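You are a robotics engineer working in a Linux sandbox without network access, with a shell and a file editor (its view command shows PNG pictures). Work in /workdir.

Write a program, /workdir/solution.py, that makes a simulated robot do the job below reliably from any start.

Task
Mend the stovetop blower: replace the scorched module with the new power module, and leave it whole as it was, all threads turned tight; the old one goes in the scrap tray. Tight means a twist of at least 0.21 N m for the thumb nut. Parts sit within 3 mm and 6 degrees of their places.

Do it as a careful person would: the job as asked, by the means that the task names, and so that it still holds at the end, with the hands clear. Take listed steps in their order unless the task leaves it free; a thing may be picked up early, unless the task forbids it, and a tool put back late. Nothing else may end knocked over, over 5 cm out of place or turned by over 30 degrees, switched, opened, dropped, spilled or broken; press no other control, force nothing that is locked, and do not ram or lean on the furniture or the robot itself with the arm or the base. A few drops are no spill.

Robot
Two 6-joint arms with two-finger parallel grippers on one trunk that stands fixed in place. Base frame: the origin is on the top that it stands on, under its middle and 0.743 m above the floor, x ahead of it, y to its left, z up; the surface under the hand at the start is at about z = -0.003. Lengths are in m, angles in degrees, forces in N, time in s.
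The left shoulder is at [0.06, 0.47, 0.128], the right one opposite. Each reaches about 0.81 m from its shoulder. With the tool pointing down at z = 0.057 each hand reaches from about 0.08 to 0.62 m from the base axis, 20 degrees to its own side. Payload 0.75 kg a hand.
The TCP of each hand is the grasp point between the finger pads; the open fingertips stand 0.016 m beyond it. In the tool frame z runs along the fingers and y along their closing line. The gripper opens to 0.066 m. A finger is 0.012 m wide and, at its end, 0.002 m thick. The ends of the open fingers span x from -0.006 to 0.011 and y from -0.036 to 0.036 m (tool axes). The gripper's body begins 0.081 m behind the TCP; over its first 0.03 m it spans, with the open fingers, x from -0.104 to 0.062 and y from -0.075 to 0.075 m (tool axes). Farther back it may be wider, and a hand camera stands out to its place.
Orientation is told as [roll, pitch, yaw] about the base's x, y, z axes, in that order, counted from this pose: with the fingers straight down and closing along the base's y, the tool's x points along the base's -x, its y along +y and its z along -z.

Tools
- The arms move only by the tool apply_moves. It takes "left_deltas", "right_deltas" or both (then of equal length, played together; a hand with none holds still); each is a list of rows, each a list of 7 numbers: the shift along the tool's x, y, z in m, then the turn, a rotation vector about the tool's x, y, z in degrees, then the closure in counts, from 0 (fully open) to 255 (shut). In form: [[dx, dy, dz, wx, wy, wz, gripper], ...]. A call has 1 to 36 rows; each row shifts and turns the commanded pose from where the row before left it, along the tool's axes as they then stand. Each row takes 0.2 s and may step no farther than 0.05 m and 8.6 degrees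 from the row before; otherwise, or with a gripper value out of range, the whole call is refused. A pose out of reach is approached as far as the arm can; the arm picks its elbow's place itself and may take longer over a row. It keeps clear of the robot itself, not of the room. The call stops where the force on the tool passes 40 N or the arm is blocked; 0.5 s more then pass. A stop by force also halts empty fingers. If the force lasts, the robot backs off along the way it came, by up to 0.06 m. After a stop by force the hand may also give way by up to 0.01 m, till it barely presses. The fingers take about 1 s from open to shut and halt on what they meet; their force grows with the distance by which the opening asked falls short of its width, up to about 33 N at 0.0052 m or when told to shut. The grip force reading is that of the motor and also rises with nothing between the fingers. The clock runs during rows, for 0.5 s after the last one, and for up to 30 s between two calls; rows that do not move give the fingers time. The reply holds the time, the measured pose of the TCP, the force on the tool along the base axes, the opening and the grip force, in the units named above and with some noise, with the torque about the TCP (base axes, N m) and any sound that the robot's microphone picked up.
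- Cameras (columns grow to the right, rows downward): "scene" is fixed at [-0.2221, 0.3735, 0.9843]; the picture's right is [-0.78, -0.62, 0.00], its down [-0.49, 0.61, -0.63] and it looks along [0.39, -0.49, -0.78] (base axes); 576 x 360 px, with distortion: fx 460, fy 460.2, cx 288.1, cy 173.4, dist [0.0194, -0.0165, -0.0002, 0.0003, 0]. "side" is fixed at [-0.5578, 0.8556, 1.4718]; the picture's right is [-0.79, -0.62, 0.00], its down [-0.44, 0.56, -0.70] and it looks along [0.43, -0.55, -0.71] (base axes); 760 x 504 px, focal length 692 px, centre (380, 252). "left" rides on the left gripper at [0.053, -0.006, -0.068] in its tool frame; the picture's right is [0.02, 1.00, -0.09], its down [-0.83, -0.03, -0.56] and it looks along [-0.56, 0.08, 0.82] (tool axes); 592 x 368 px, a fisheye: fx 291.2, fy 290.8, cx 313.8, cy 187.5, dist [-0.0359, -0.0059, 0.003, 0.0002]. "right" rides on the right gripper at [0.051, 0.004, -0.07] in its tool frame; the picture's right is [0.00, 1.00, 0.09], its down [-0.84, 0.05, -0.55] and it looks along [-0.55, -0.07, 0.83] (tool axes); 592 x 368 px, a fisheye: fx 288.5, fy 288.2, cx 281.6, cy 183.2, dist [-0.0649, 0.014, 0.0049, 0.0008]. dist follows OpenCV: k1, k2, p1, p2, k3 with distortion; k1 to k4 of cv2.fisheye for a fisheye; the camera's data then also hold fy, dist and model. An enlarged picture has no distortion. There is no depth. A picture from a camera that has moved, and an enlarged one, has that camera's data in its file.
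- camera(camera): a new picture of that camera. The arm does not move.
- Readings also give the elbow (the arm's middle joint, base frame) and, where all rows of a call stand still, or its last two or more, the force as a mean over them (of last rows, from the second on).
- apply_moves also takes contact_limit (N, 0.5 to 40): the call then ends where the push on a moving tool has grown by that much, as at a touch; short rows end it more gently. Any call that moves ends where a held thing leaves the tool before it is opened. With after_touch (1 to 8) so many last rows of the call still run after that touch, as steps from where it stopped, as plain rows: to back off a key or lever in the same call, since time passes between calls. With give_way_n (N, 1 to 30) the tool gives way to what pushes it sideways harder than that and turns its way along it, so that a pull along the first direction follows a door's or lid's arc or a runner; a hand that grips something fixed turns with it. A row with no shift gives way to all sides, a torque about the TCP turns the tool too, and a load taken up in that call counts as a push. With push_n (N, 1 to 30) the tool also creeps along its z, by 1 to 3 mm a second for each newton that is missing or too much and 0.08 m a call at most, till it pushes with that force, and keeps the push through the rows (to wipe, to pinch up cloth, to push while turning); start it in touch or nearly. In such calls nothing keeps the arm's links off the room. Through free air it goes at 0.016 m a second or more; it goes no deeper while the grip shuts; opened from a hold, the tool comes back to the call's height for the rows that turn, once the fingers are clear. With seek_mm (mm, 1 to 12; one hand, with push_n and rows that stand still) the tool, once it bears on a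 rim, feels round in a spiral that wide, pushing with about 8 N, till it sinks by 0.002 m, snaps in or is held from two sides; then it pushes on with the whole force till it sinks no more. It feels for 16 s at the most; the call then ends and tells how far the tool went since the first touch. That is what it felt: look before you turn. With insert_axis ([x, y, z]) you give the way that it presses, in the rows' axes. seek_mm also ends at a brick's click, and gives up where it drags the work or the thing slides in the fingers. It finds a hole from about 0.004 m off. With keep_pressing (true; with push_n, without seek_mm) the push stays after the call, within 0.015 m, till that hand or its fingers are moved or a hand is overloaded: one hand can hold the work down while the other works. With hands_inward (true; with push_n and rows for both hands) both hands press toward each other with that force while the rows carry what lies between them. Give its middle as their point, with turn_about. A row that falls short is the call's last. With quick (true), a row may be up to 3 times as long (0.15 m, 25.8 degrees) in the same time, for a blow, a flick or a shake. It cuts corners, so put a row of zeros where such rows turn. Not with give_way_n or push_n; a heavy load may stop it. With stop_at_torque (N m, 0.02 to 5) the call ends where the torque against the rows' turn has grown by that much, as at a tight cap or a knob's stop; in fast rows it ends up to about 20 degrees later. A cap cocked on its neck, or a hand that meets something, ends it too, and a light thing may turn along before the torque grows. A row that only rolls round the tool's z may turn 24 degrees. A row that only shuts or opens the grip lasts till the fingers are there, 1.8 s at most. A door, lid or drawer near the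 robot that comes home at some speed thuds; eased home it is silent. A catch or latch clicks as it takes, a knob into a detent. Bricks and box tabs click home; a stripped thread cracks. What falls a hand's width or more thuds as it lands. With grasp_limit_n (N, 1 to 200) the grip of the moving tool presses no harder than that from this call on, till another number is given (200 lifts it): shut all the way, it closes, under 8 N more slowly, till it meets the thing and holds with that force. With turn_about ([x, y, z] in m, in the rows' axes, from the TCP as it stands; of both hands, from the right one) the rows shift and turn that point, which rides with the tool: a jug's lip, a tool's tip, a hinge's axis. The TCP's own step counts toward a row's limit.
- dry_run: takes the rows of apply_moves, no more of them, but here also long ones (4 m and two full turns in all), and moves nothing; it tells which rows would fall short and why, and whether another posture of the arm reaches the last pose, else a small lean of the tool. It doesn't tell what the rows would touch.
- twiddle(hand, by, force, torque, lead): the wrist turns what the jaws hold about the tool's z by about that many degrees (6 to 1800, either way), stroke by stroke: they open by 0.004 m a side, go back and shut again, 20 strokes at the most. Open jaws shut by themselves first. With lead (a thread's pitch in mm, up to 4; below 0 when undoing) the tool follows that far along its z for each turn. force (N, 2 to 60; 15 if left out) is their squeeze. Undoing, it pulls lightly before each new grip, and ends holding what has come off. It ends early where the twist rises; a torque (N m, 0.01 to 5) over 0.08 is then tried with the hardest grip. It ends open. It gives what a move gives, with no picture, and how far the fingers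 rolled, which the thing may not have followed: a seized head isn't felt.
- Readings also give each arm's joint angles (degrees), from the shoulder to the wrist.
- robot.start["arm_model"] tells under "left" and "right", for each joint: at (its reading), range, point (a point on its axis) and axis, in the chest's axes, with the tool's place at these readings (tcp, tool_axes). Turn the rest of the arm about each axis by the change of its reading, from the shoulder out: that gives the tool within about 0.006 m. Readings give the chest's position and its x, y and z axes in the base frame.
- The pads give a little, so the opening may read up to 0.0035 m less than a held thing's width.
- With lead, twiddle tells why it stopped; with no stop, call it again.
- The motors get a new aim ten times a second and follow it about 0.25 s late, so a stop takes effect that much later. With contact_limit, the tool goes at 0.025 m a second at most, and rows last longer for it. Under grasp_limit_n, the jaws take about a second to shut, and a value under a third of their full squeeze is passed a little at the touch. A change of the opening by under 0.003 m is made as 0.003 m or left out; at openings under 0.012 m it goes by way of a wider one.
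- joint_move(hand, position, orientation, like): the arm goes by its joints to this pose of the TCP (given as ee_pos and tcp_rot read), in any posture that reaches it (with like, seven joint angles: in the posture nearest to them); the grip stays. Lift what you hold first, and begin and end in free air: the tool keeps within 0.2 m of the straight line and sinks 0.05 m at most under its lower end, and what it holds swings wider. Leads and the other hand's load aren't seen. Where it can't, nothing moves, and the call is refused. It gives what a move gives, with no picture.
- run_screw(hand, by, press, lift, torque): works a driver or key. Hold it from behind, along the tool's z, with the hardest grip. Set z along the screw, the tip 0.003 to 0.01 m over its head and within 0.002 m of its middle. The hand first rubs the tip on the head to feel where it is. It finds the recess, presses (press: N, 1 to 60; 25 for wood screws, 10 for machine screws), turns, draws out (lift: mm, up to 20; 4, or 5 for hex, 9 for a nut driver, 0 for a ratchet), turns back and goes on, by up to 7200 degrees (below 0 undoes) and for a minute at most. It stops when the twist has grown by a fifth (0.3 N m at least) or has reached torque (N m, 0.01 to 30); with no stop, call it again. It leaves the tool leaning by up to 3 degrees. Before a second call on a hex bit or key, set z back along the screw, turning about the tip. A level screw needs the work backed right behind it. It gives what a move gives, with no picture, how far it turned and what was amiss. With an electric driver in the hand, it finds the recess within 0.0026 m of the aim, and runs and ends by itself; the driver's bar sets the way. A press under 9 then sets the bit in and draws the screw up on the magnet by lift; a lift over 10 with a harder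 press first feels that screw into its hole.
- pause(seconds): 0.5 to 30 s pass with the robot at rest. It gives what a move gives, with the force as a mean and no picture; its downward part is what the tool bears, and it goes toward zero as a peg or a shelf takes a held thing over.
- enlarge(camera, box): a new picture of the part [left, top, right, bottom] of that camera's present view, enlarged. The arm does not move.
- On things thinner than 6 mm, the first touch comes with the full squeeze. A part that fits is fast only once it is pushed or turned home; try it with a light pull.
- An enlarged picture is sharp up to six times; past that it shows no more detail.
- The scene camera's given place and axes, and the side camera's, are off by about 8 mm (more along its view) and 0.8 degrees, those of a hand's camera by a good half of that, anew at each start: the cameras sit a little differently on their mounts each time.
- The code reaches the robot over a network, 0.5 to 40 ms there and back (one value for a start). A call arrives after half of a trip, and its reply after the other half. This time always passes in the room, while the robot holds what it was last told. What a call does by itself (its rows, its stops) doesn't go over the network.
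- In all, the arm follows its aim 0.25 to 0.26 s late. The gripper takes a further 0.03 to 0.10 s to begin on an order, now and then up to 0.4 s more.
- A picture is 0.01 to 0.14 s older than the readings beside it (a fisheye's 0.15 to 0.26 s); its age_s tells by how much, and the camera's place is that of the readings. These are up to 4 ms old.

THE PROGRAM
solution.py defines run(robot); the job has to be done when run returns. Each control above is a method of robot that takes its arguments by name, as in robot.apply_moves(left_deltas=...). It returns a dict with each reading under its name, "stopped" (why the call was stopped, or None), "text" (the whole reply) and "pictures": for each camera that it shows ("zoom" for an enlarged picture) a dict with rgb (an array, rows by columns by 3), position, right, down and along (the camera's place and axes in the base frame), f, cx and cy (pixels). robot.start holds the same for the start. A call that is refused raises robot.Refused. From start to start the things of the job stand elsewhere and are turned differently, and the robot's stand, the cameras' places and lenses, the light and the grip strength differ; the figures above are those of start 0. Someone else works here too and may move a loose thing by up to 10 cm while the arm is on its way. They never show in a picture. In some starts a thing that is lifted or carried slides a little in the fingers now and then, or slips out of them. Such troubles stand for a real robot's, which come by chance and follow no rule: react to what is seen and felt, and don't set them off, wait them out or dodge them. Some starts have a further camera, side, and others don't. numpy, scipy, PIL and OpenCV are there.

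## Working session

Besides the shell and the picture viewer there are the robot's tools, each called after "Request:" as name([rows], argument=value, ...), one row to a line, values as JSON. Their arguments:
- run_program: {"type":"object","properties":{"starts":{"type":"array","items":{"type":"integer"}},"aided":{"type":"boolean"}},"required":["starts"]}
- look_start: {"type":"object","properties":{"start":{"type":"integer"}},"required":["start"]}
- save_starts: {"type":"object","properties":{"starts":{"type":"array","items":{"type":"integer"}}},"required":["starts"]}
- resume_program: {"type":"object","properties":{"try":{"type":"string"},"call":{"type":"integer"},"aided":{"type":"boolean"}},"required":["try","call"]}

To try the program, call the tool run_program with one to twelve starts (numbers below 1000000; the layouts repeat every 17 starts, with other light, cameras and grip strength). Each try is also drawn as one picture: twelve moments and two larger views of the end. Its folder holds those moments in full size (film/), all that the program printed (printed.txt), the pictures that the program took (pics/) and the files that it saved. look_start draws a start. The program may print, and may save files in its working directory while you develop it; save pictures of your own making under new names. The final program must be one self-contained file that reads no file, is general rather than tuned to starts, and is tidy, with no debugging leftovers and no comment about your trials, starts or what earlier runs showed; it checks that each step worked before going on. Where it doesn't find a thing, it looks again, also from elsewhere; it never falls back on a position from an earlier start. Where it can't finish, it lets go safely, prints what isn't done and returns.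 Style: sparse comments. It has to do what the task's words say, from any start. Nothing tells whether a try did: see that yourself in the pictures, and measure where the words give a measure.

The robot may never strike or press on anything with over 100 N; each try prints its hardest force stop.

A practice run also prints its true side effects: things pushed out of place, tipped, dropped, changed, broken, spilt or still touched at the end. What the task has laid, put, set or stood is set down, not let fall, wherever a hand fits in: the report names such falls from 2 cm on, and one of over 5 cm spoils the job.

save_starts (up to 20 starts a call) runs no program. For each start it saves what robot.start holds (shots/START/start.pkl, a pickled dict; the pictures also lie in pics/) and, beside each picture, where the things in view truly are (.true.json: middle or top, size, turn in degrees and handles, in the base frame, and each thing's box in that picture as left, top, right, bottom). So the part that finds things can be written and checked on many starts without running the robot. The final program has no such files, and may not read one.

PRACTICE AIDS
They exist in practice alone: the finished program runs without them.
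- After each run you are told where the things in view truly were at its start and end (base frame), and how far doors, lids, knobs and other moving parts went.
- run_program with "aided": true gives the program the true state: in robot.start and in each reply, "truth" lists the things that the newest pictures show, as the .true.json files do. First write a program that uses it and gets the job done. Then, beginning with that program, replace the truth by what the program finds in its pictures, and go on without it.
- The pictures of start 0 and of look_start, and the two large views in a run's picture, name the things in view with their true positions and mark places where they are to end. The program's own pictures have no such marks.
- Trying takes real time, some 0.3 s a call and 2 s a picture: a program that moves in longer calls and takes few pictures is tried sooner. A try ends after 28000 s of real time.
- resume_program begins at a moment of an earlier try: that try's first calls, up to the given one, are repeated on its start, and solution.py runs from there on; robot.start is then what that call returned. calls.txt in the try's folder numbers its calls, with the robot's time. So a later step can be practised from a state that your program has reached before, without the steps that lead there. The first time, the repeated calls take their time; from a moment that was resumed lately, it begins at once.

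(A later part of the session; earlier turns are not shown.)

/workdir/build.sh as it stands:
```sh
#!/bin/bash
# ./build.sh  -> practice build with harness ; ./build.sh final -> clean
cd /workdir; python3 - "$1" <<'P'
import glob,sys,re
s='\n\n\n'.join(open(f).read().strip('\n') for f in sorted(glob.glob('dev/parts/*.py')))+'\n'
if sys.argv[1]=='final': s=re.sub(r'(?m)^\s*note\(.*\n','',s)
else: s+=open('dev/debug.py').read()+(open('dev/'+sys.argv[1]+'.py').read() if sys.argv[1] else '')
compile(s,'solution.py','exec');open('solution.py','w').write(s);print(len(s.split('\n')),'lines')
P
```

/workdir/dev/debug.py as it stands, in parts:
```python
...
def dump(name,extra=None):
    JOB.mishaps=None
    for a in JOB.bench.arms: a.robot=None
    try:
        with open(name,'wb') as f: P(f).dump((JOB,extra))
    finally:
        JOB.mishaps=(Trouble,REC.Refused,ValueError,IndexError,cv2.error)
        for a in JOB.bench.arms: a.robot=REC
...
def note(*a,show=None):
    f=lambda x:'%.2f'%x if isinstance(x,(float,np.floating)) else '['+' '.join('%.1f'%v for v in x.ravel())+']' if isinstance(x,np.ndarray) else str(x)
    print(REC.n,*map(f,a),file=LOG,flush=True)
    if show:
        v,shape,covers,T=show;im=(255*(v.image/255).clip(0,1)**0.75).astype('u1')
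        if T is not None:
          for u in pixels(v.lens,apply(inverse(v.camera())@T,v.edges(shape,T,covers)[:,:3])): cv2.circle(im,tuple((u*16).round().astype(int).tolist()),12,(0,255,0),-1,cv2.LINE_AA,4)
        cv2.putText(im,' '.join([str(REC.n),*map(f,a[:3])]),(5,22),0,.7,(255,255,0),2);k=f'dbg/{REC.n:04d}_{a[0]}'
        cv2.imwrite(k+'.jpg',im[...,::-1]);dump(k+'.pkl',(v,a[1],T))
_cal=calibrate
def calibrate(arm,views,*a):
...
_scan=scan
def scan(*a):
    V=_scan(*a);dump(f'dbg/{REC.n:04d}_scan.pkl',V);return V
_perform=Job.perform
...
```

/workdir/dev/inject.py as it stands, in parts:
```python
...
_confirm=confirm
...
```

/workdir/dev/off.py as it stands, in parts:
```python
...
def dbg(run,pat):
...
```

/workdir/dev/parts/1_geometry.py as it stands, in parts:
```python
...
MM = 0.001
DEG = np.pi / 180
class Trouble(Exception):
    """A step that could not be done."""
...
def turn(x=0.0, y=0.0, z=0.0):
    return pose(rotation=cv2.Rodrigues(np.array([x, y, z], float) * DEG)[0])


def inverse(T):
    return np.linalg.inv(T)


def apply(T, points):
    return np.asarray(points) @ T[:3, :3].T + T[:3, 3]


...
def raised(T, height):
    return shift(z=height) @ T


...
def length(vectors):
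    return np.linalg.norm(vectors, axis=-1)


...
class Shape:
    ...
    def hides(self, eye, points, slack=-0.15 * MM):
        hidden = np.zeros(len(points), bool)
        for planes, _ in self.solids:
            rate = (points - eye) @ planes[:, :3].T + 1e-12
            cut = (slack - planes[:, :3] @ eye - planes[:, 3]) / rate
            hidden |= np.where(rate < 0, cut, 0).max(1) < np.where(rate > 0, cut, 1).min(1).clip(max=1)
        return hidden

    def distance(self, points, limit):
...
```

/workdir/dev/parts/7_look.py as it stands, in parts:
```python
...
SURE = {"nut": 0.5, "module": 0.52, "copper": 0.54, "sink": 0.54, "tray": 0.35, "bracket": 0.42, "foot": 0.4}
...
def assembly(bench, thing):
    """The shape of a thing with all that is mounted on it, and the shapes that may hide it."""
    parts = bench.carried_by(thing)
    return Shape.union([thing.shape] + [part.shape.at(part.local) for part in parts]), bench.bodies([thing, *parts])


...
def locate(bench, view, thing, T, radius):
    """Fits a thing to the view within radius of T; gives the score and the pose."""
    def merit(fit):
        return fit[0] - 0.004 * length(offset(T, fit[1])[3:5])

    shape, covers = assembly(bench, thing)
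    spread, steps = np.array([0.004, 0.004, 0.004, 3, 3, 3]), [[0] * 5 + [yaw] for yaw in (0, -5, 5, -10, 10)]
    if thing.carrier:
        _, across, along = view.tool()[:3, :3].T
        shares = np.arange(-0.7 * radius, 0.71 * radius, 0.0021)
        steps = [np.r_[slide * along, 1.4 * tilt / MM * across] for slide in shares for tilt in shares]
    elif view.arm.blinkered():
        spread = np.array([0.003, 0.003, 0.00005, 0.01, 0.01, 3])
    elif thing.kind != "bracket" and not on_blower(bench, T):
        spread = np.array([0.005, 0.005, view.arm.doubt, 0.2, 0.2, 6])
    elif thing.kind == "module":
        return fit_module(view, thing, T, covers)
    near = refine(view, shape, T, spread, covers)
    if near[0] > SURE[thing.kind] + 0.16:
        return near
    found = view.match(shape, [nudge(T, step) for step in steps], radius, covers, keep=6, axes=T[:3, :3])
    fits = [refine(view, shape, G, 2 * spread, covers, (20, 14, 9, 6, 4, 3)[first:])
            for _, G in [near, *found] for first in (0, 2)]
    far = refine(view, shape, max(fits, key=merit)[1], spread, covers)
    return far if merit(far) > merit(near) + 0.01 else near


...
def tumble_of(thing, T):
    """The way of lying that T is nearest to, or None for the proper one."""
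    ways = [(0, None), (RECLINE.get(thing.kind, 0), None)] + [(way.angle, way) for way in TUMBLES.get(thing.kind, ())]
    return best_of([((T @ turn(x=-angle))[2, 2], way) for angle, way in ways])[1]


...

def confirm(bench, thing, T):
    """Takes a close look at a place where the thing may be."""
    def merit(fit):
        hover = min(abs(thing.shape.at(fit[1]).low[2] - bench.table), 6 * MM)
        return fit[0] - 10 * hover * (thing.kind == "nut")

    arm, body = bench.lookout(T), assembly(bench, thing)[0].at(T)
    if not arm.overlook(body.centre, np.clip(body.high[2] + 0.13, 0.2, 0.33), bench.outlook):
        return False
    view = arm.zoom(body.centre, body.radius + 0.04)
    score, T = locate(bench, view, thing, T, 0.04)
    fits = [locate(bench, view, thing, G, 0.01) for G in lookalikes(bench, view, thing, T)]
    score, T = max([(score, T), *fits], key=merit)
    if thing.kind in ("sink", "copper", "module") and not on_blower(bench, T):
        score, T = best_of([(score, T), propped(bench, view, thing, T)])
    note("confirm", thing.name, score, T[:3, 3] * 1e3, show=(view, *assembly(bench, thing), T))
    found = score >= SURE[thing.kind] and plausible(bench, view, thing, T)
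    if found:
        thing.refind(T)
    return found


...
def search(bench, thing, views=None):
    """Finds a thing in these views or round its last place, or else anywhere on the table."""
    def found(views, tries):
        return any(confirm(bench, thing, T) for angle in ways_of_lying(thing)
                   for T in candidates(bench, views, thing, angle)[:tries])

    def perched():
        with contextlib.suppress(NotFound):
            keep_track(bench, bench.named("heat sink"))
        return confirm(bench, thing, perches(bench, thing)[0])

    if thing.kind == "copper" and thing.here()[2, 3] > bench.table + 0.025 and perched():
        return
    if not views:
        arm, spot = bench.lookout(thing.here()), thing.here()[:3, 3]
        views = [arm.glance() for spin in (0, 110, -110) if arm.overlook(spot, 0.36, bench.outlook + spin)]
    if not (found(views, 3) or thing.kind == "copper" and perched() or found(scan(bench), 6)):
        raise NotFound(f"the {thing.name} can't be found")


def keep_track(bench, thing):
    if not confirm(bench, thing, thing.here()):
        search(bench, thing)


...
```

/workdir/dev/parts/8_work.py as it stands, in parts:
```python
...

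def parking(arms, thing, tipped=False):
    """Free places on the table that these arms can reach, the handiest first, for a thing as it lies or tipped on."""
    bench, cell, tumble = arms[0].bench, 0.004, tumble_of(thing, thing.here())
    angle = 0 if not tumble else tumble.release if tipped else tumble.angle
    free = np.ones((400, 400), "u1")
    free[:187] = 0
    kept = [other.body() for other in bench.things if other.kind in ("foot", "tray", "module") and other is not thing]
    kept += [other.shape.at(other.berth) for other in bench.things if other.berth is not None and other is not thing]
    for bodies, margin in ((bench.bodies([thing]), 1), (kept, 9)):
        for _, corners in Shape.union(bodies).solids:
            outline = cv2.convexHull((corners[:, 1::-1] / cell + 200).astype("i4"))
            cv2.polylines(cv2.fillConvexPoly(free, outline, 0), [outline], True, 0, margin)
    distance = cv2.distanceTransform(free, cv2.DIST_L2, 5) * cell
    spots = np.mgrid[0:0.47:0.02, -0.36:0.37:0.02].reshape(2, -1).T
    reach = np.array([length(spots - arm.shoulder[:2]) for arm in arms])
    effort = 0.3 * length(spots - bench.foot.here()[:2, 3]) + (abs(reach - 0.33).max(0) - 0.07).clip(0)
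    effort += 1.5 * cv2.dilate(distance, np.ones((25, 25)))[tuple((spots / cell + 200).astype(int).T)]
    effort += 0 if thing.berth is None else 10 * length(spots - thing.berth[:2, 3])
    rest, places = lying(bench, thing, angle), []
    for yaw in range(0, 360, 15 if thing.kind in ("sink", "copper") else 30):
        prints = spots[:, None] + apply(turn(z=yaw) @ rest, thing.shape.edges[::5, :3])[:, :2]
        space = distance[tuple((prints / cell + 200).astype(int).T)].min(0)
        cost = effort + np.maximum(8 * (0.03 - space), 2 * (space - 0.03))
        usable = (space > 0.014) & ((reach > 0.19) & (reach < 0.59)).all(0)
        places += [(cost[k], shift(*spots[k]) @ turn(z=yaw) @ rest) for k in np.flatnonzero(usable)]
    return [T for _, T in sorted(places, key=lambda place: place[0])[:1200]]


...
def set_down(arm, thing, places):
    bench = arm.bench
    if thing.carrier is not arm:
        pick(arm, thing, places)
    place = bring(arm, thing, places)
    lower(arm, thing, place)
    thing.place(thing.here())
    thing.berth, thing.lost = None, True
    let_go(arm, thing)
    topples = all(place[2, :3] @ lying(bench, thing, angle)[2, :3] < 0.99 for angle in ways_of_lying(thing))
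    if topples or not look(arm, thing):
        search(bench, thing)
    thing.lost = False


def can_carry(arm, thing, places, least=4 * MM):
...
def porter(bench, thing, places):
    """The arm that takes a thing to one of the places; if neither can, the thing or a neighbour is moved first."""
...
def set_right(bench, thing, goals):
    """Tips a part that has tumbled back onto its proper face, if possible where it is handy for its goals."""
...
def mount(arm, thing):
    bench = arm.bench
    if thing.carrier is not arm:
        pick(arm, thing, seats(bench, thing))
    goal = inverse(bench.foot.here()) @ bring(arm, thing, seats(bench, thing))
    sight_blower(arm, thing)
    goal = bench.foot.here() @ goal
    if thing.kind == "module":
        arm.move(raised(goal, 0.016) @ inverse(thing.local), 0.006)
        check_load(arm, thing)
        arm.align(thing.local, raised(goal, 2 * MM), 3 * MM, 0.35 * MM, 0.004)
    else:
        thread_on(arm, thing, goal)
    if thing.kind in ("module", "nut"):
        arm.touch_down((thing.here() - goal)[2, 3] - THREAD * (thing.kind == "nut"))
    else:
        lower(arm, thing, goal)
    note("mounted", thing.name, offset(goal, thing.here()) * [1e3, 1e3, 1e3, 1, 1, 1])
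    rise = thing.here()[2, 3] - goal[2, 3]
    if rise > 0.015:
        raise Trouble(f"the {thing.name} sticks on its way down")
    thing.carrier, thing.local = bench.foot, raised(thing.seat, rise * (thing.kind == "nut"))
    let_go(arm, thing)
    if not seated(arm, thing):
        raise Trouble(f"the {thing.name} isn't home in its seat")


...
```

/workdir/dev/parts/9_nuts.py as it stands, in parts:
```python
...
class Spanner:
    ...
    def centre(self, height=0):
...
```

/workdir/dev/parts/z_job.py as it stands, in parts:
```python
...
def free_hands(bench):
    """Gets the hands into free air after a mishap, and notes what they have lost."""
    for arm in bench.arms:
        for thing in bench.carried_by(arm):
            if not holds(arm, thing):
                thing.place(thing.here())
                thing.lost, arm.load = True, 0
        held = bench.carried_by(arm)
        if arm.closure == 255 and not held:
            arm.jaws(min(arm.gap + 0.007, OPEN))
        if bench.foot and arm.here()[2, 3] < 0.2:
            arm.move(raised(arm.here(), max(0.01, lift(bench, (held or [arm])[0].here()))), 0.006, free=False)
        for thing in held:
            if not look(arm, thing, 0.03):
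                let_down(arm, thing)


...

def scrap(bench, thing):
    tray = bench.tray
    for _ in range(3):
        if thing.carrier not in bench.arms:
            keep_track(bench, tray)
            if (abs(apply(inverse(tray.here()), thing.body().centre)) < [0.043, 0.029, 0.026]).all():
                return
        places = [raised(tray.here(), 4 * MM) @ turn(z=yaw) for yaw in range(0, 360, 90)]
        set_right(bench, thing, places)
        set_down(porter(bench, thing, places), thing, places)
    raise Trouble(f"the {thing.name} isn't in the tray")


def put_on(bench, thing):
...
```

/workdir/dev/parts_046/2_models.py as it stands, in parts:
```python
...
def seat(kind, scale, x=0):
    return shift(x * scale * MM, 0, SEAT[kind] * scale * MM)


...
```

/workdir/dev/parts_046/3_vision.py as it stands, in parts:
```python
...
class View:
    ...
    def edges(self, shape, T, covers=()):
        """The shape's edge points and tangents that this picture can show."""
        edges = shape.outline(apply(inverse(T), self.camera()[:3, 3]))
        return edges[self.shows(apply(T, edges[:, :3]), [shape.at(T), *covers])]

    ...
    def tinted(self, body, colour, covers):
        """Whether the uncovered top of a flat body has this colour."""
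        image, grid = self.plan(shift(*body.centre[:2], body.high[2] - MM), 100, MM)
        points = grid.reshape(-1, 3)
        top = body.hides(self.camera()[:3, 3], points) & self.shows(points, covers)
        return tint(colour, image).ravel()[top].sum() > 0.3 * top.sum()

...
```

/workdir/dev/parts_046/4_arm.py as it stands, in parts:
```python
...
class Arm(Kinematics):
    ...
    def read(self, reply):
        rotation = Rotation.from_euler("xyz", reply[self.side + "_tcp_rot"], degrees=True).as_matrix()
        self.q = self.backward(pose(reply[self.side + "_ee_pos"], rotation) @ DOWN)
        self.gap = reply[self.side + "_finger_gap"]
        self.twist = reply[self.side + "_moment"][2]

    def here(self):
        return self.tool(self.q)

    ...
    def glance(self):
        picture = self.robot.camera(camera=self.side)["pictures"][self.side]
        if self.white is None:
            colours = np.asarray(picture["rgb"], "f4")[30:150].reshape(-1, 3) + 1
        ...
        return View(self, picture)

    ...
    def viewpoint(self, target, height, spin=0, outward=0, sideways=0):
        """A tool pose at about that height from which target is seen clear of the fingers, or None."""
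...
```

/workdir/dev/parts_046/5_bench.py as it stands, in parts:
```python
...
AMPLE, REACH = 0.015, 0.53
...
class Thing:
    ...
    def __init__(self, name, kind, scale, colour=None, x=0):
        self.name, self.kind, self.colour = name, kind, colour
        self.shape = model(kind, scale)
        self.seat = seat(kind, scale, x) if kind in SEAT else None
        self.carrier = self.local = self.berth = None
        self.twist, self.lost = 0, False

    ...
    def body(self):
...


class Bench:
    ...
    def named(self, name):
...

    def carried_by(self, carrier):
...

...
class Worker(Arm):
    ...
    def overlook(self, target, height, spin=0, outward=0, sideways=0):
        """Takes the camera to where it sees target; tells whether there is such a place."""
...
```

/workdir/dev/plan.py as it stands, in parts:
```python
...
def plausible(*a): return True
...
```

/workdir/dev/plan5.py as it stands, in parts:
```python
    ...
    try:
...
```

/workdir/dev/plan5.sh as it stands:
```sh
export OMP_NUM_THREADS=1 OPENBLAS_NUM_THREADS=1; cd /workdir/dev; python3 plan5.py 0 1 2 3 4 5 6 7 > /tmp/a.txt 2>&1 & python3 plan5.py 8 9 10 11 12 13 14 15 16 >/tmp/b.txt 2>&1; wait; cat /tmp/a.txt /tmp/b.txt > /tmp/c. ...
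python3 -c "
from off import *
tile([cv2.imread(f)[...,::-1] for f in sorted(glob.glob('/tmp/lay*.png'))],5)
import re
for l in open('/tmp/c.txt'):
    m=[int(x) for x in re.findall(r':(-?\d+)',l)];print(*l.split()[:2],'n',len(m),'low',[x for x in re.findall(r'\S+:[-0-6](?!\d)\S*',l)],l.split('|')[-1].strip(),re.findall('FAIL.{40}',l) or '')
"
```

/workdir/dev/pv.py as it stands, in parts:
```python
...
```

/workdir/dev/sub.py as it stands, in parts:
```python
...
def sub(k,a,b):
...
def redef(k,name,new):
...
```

View /workdir/pics/m.png

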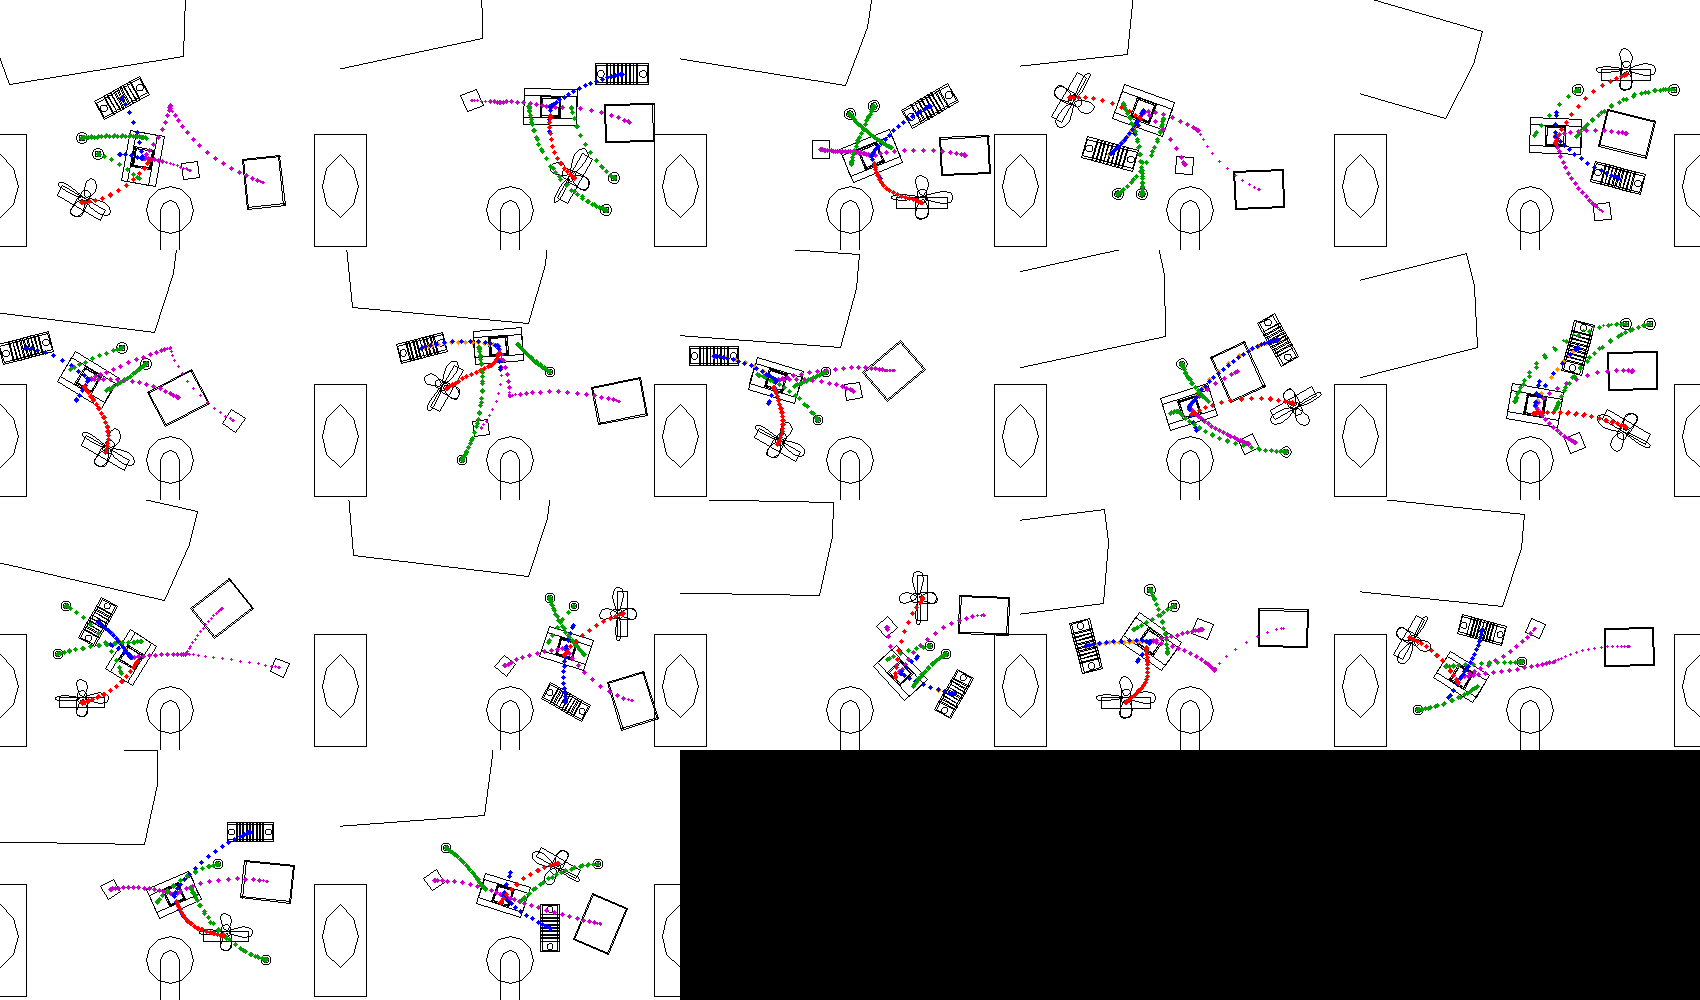

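```bash
cd /workdir/dev; python3 - <<'E'
from sub import *
sub(8,'''    effort = 0.3 * length(spots - bench.foot.here()[:2, 3]) + (abs(reach - 0.33).max(0) - 0.07).clip(0)
''','''    own_side = apply(bench.foot.here(), thing.seat[:3, 3] * [3, 0, 0])[:2]
    effort = (0.9 if thing.kind == "nut" else 0.3) * length(spots - own_side) + (abs(reach - 0.33).max(0) - 0.07).clip(0)
    # parts that can roll stay well away from the table's rear edge
    effort += (3 if thing.kind in ("nut", "bracket") else 0.7) * (0.17 - spots[:, 0]).clip(0)
''')
sub(7,'''    if thing.kind == "module":
        apart = all(cover.distance(body.centre[None], AMPLE) > MM for cover in covers)
        return apart and view.tinted(body, "brass", covers) == (thing.colour == "brass")
''','''    if thing.kind in ("module", "nut"):
        core = np.array([[*body.centre[:2], body.high[2] - 2 * MM]])
        if any(other.distance(core, AMPLE) < 3 * MM or body.distance(other.edges[:, :3], AMPLE) < -3 * MM
               for other in covers if other not in bench.fixtures):
            return False
    if thing.kind == "module":
        return view.tinted(body, "brass", covers) == (thing.colour == "brass")
''')
sub(7,'''    if not arm.overlook(body.centre, np.clip(body.high[2] + 0.13, 0.2, 0.33), bench.outlook):
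        return False
''','''    height = np.clip(body.high[2] + 0.13, 0.2, 0.33)
    if not any(arm.overlook(body.centre, height, bench.outlook, *slant) for slant in slants(arm, thing, body, height)):
        return False
''')
sub(7,'''def confirm(''','''def slants(arm, thing, body, height):
    """Slants of the hand for a look at a body: straight down first, unless other things hide it from there."""
    def hidden(slant):
        T = arm.viewpoint(body.centre, height, arm.bench.outlook, *slant)
        if T is None:
            return 1
        eye = (T @ arm.mount)[:3, 3]
        return np.any([cover.hides(eye, body.edges[::3, :3]) for cover in covers], axis=0).mean() + 0.2 * any(slant)

    covers = assembly(arm.bench, thing)[1]
    return sorted([(0, 0), (0, 25), (0, -25), (25, 0), (-20, 0)], key=hidden)[:3]


def confirm(''')
sub(7,'''        views = [arm.glance() for spin in (0, 110, -110) if arm.overlook(spot, 0.36, bench.outlook + spin)]
''','''        views = [arm.glance() for spin, outward, sideways in ((0, 0, 0), (110, 10, 18), (-110, 10, -18))
                 if arm.overlook(spot, 0.36, bench.outlook + spin, outward, sideways)]
''')
E
./plan5.sh; python3 -c "
import cv2;m=cv2.imread('/workdir/pics/m.png');cv2.imwrite('/workdir/pics/m.png',cv2.resize(m,None,fx=.8,fy=.8,interpolation=cv2.INTER_AREA))"
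```

```text
0 10 n 11 low [] minx 13 8 13 
1 10 n 10 low [] minx 24 18 12 
2 10 n 10 low [] minx 12 11 8 
3 9 n 11 low [] minx 23 20 14 
4 10 n 10 low [] minx 17 18 18 
5 10 n 11 low [] minx 18 6 15 
6 12 n 11 low [] minx 18 22 23 
7 11 n 10 low [] minx 6 8 14 
8 9 n 10 low [] minx 11 12 7 
9 8 n 10 low [] minx 12 12 14 
10 13 n 12 low [] minx 12 9 13 
11 12 n 10 low [] minx 14 14 15 
12 12 n 10 low [] minx 8 6 9 
13 12 n 11 low [] minx 16 14 12 
14 12 n 11 low [] minx 7 6 3 
15 12 n 10 low [] minx 15 14 11 
16 11 n 10 low [] minx 14 12 16 
```

View /workdir/pics/m.png

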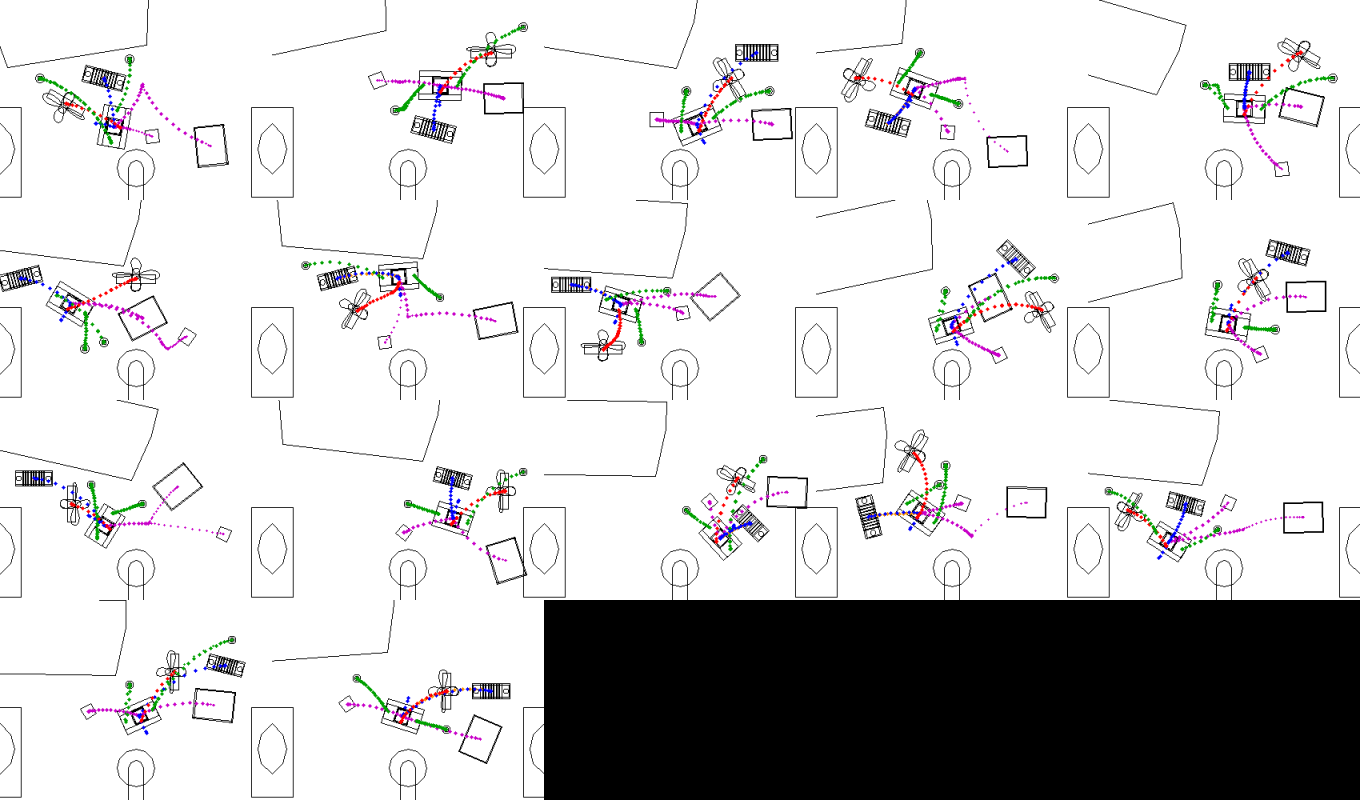

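```bash
cd /workdir/dev; python3 - <<'E'
from sub import *
sub(8,'''    own_side = apply(bench.foot.here(), thing.seat[:3, 3] * [3, 0, 0])[:2]
    effort = (0.9 if thing.kind == "nut" else 0.3) * length(spots - own_side) + (abs(reach - 0.33).max(0) - 0.07).clip(0)
    # parts that can roll stay well away from the table's rear edge
    effort += (3 if thing.kind in ("nut", "bracket") else 0.7) * (0.17 - spots[:, 0]).clip(0)
''','''    effort = carriage(bench, thing, spots) + (abs(reach - 0.33).max(0) - 0.07).clip(0)
''')
sub(8,'''def parking(''','''def carriage(bench, thing, spots):
    """The cost of taking a part to these spots: for going far, over other things, or near the table's rear edge."""
    source, own_side = (apply(bench.foot.here(), thing.seat[:3, 3] * k)[:2] for k in (1, 3))
    cost = {"nut": 0.9, "bracket": 0.1}.get(thing.kind, 0.3) * length(spots - own_side)
    cost += (3 if thing.kind in ("nut", "bracket") else 0.7) * (0.17 - spots[:, 0]).clip(0)
    for other in bench.carried_by(None):
        if other not in (thing, bench.foot):
            passing = length(np.linspace(source, spots, 12) - other.body().centre[:2]).min(0)
            cost += 4 * (other.shape.radius + thing.shape.radius / 2 - passing).clip(0)
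    return cost


def parking(''')
E
./plan5.sh; python3 -c "
import cv2;m=cv2.imread('/workdir/pics/m.png');cv2.imwrite('/workdir/pics/m.png',cv2.resize(m,None,fx=.8,fy=.8,interpolation=cv2.INTER_AREA))"
```

```text
0 10 n 11 low [] minx 13 8 13 
1 10 n 10 low [] minx 24 18 12 
2 11 n 10 low [] minx 12 11 8 
3 9 n 11 low [] minx 23 20 14 
4 10 n 10 low [] minx 17 18 18 
5 10 n 11 low [] minx 18 6 15 
6 12 n 11 low [] minx 27 22 23 
7 10 n 10 low [] minx 6 8 14 
8 11 n 10 low [] minx 11 12 7 
9 8 n 10 low [] minx 12 12 14 
10 12 n 12 low [] minx 12 9 0 
11 12 n 10 low [] minx 14 14 15 
12 11 n 10 low [] minx 8 6 9 
13 12 n 11 low [] minx 16 14 12 
14 11 n 11 low [] minx 7 6 3 
15 11 n 10 low [] minx 15 14 8 
16 11 n 10 low [] minx 14 12 16 
```

View /workdir/pics/m.png

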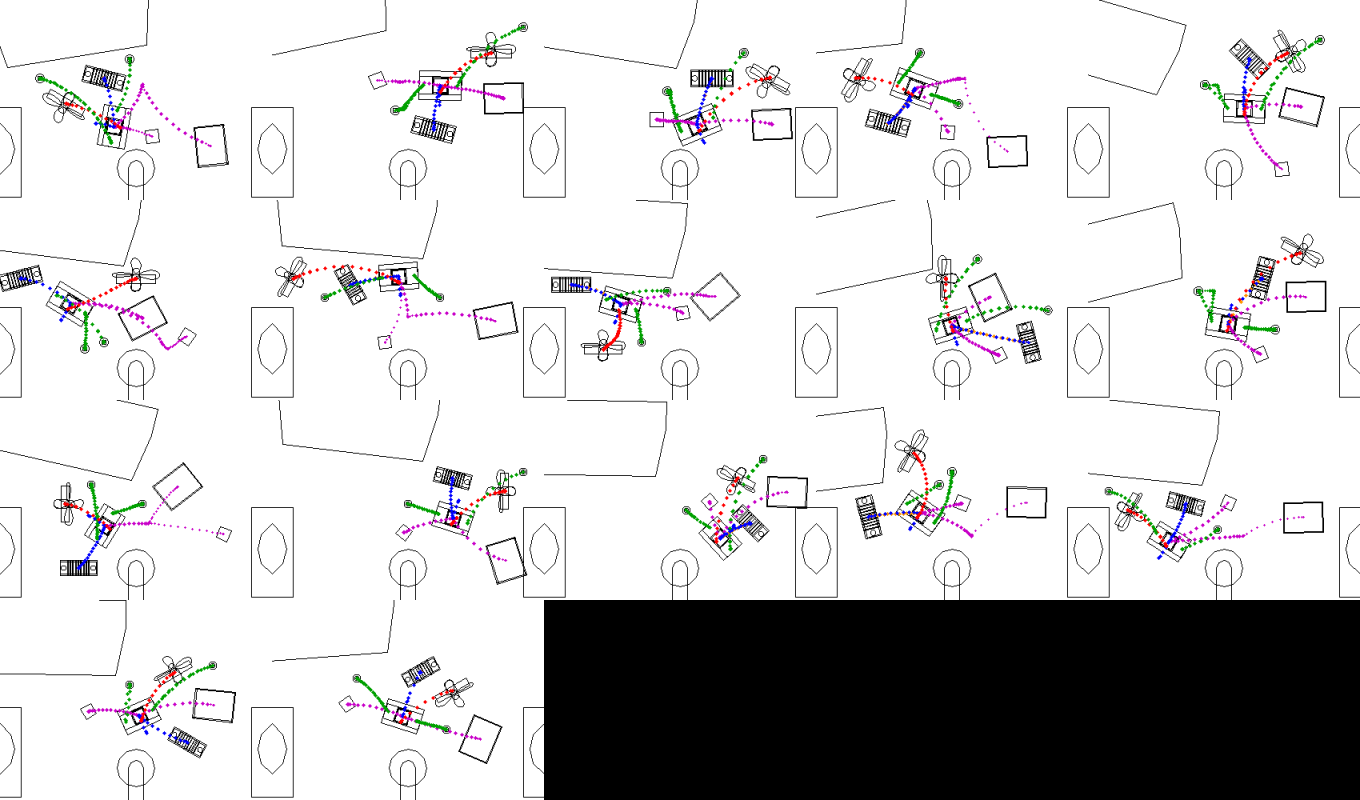

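```bash
cd /workdir/dev; python3 - <<'E'
from sub import *
sub(5,'self.twist, self.lost = 0, False','self.twist, self.lost, self.fallen = 0, False, False')
sub('z','''                thing.lost, arm.load = True, 0''','''                thing.lost, thing.fallen, arm.load = True, True, 0''')
sub(8,'''    thing.berth, thing.lost = None, True''','''    thing.berth, thing.lost, thing.fallen = None, True, False''')
redef('z','scrap','''def scrap(bench, thing):
    tray = bench.tray
    for _ in range(3):
        if thing.carrier not in bench.arms:
            keep_track(bench, tray)
        places = [raised(tray.here(), 4 * MM) @ turn(z=yaw) for yaw in range(0, 360, 90)]
        if not thing.carrier and (abs(apply(inverse(tray.here()), thing.body().centre)) < [0.043, 0.029, 0.026]).all():
            if not thing.fallen or not any(can_carry(arm, thing, places) for arm in bench.arms):
                return
        set_right(bench, thing, places)
        set_down(porter(bench, thing, places), thing, places)
    raise Trouble(f"the {thing.name} isn't in the tray")
''')
s=open('debug.py').read().replace("cv2.imwrite(k+'.jpg',im[...,::-1]);dump(k+'.pkl',(v,a[1],T))","cv2.imwrite(k+'.jpg',im[...,::-1])\n        if (a[2]>.4 if a[0]=='confirm' else a[2]<.5): dump(k+'.pkl',(v,a[1],T))")
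s=s.replace("V=_scan(*a);dump(f'dbg/{REC.n:04d}_scan.pkl',V);return V","V=_scan(*a);NS.append(1)\n    if len(NS)==2: dump(f'dbg/{REC.n:04d}_scan.pkl',V)\n    return V\nNS=[]")
open('debug.py','w').write(s)
E
cat > t15.py <<'E'
exec(open('pv.py').read())
for d in sorted(glob.glob('/workdir/runs/047_*')):
  run=d.split('/')[-1];out=[]
  for l in open(d+'/log.txt'):
   w=l.split()
   if ' confirm ' in l and ('module' in l or 'nut' in l) and float(w[4])>=.5:
    for name,J,x in dbg(run,'%04d_confirm'%int(w[0])):
     b=J.bench;v,n,T=x;t=b.named(n);out.append('%s%s:%s%s'%(w[0],n[:2],w[4][1:],'+-'[not plausible(b,v,t,T)])+('t%d'%(np.arccos(T[2,2])/DEG) if abs(T[2,2])<.998 else ''))
  print(run[-3:],*out)
E
python3 t15.py; cd ..; ./build.sh inject
```

```text
164
165
514 71po:.79+ 206fi:.66+ 748se:.65- 850fi:.71+t90 871fi:.68+t90 890fi:.69+t90 947fi:.65+
515 67po:.85+ 210se:.64+
516
517 76po:.82+ 264se:.63+ 604se:.58+ 618se:.51+ 964se:.51+t89 1106se:.51-t90 1160se:.56-t138 1162se:.54-t41 1170se:.51-t90 1172se:.53+t89 1195se:.61+t90 1271se:.59-t138 1273se:.59-t138 1281se:.50-t89 1373se:.51+ 1387se:.59+ 1414se:.67+t41 1427se:.67+t41 1454se:.64+ 1456se:.64+
518 71po:.78+ 409sc:.72+
519 71po:.81+ 670sc:.54+t15 678sc:.60+t15 686sc:.67-t15 694sc:.59-t14 696sc:.58-t11 729sc:.56-t15 731sc:.57-t13 733sc:.75- 735sc:.74- 737sc:.55- 745sc:.58+t11 753sc:.60-t11 761sc:.52- 763sc:.50- 765sc:.52-t10 796sc:.50- 798sc:.51-t13 800sc:.74- 823sc:.54+t16
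520
521 71po:.68+ 216se:.66+
522 71po:.73+ 599fi:.58-t41 601fi:.51-t139
523 69po:.65+ 261se:.66+ 578sc:.76+
2255 lines
```

```bash
cd /workdir; python3 - <<'E'
import cv2,numpy as np
I=[cv2.resize(cv2.imread(f'runs/047_start{r}/dbg/{c:04d}_confirm.jpg'),(330,330),interpolation=cv2.INTER_AREA) for r,c in((514,748),(517,618),(517,964),(517,1172),(517,1195),(517,1414),(519,678),(519,686))]
cv2.imwrite('pics/m.png',np.vstack([np.hstack(I[:4]),np.hstack(I[4:])]))
E
```

```text
(no output)
```

View /workdir/pics/m.png

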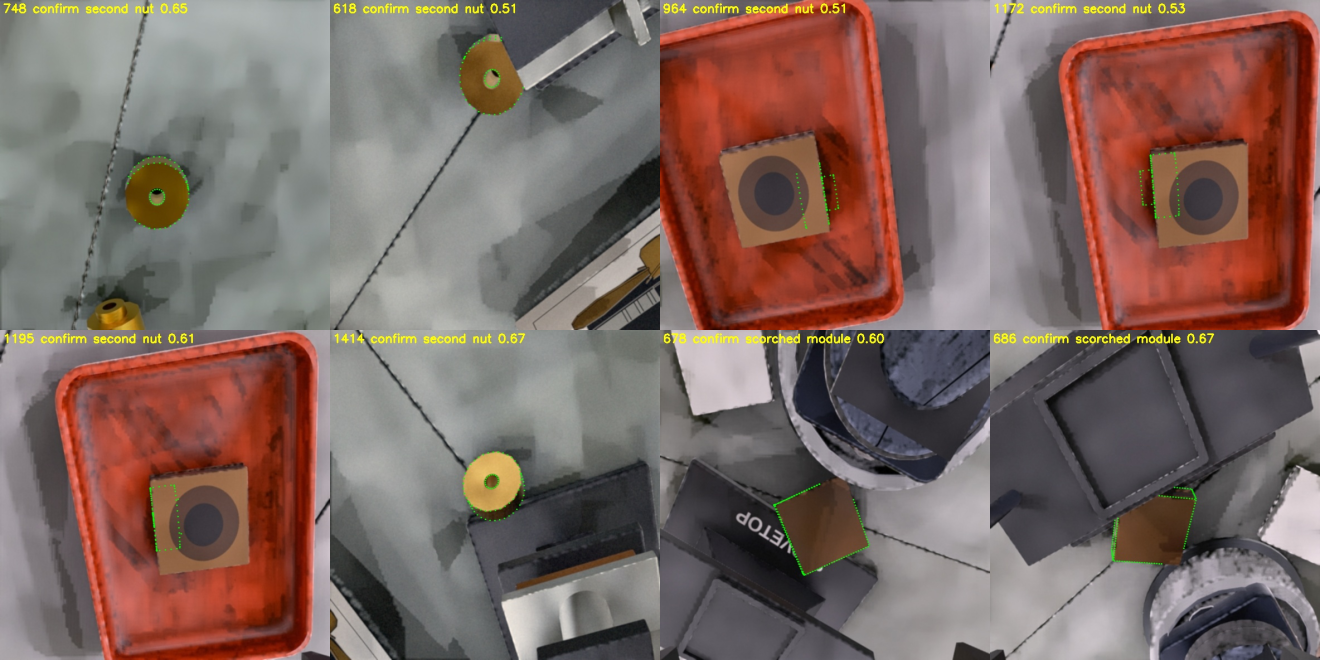

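```bash
cd /workdir/dev; python3 - <<'E'
from sub import *
sub(7,'body.high[2] - 2 * MM]])','body.low[2] + 10 * MM]])')
sub(7,'''    found = score >= SURE[thing.kind] and''','''    doubt = 0.05 if thing.kind == "nut" and tumble_of(thing, T) else 0
    found = score >= SURE[thing.kind] + doubt and''')
E
python3 t15.py | grep '^51[47]' | cut -c1-330; cd ..; ./build.sh inject; rm -f runs/047*/dbg/*.pkl; rm -rf runs/03[3-9]*/dbg runs/03[3-9]*/film runs/044*/dbg; du -sh .
```

```text
514 71po:.79+ 206fi:.66+ 748se:.65- 850fi:.71+t90 871fi:.68+t90 890fi:.69+t90 947fi:.65+
517 76po:.82+ 264se:.63+ 604se:.58+ 618se:.51+ 964se:.51-t89 1106se:.51-t90 1160se:.56-t138 1162se:.54-t41 1170se:.51-t90 1172se:.53+t89 1195se:.61+t90 1271se:.59-t138 1273se:.59-t138 1281se:.50-t89 1373se:.51+ 1387se:.59+ 1414se:.67+t41 1427se:.67+t41 1454se:.64+ 1456se:.64+
2256 lines
1.2G	.
```

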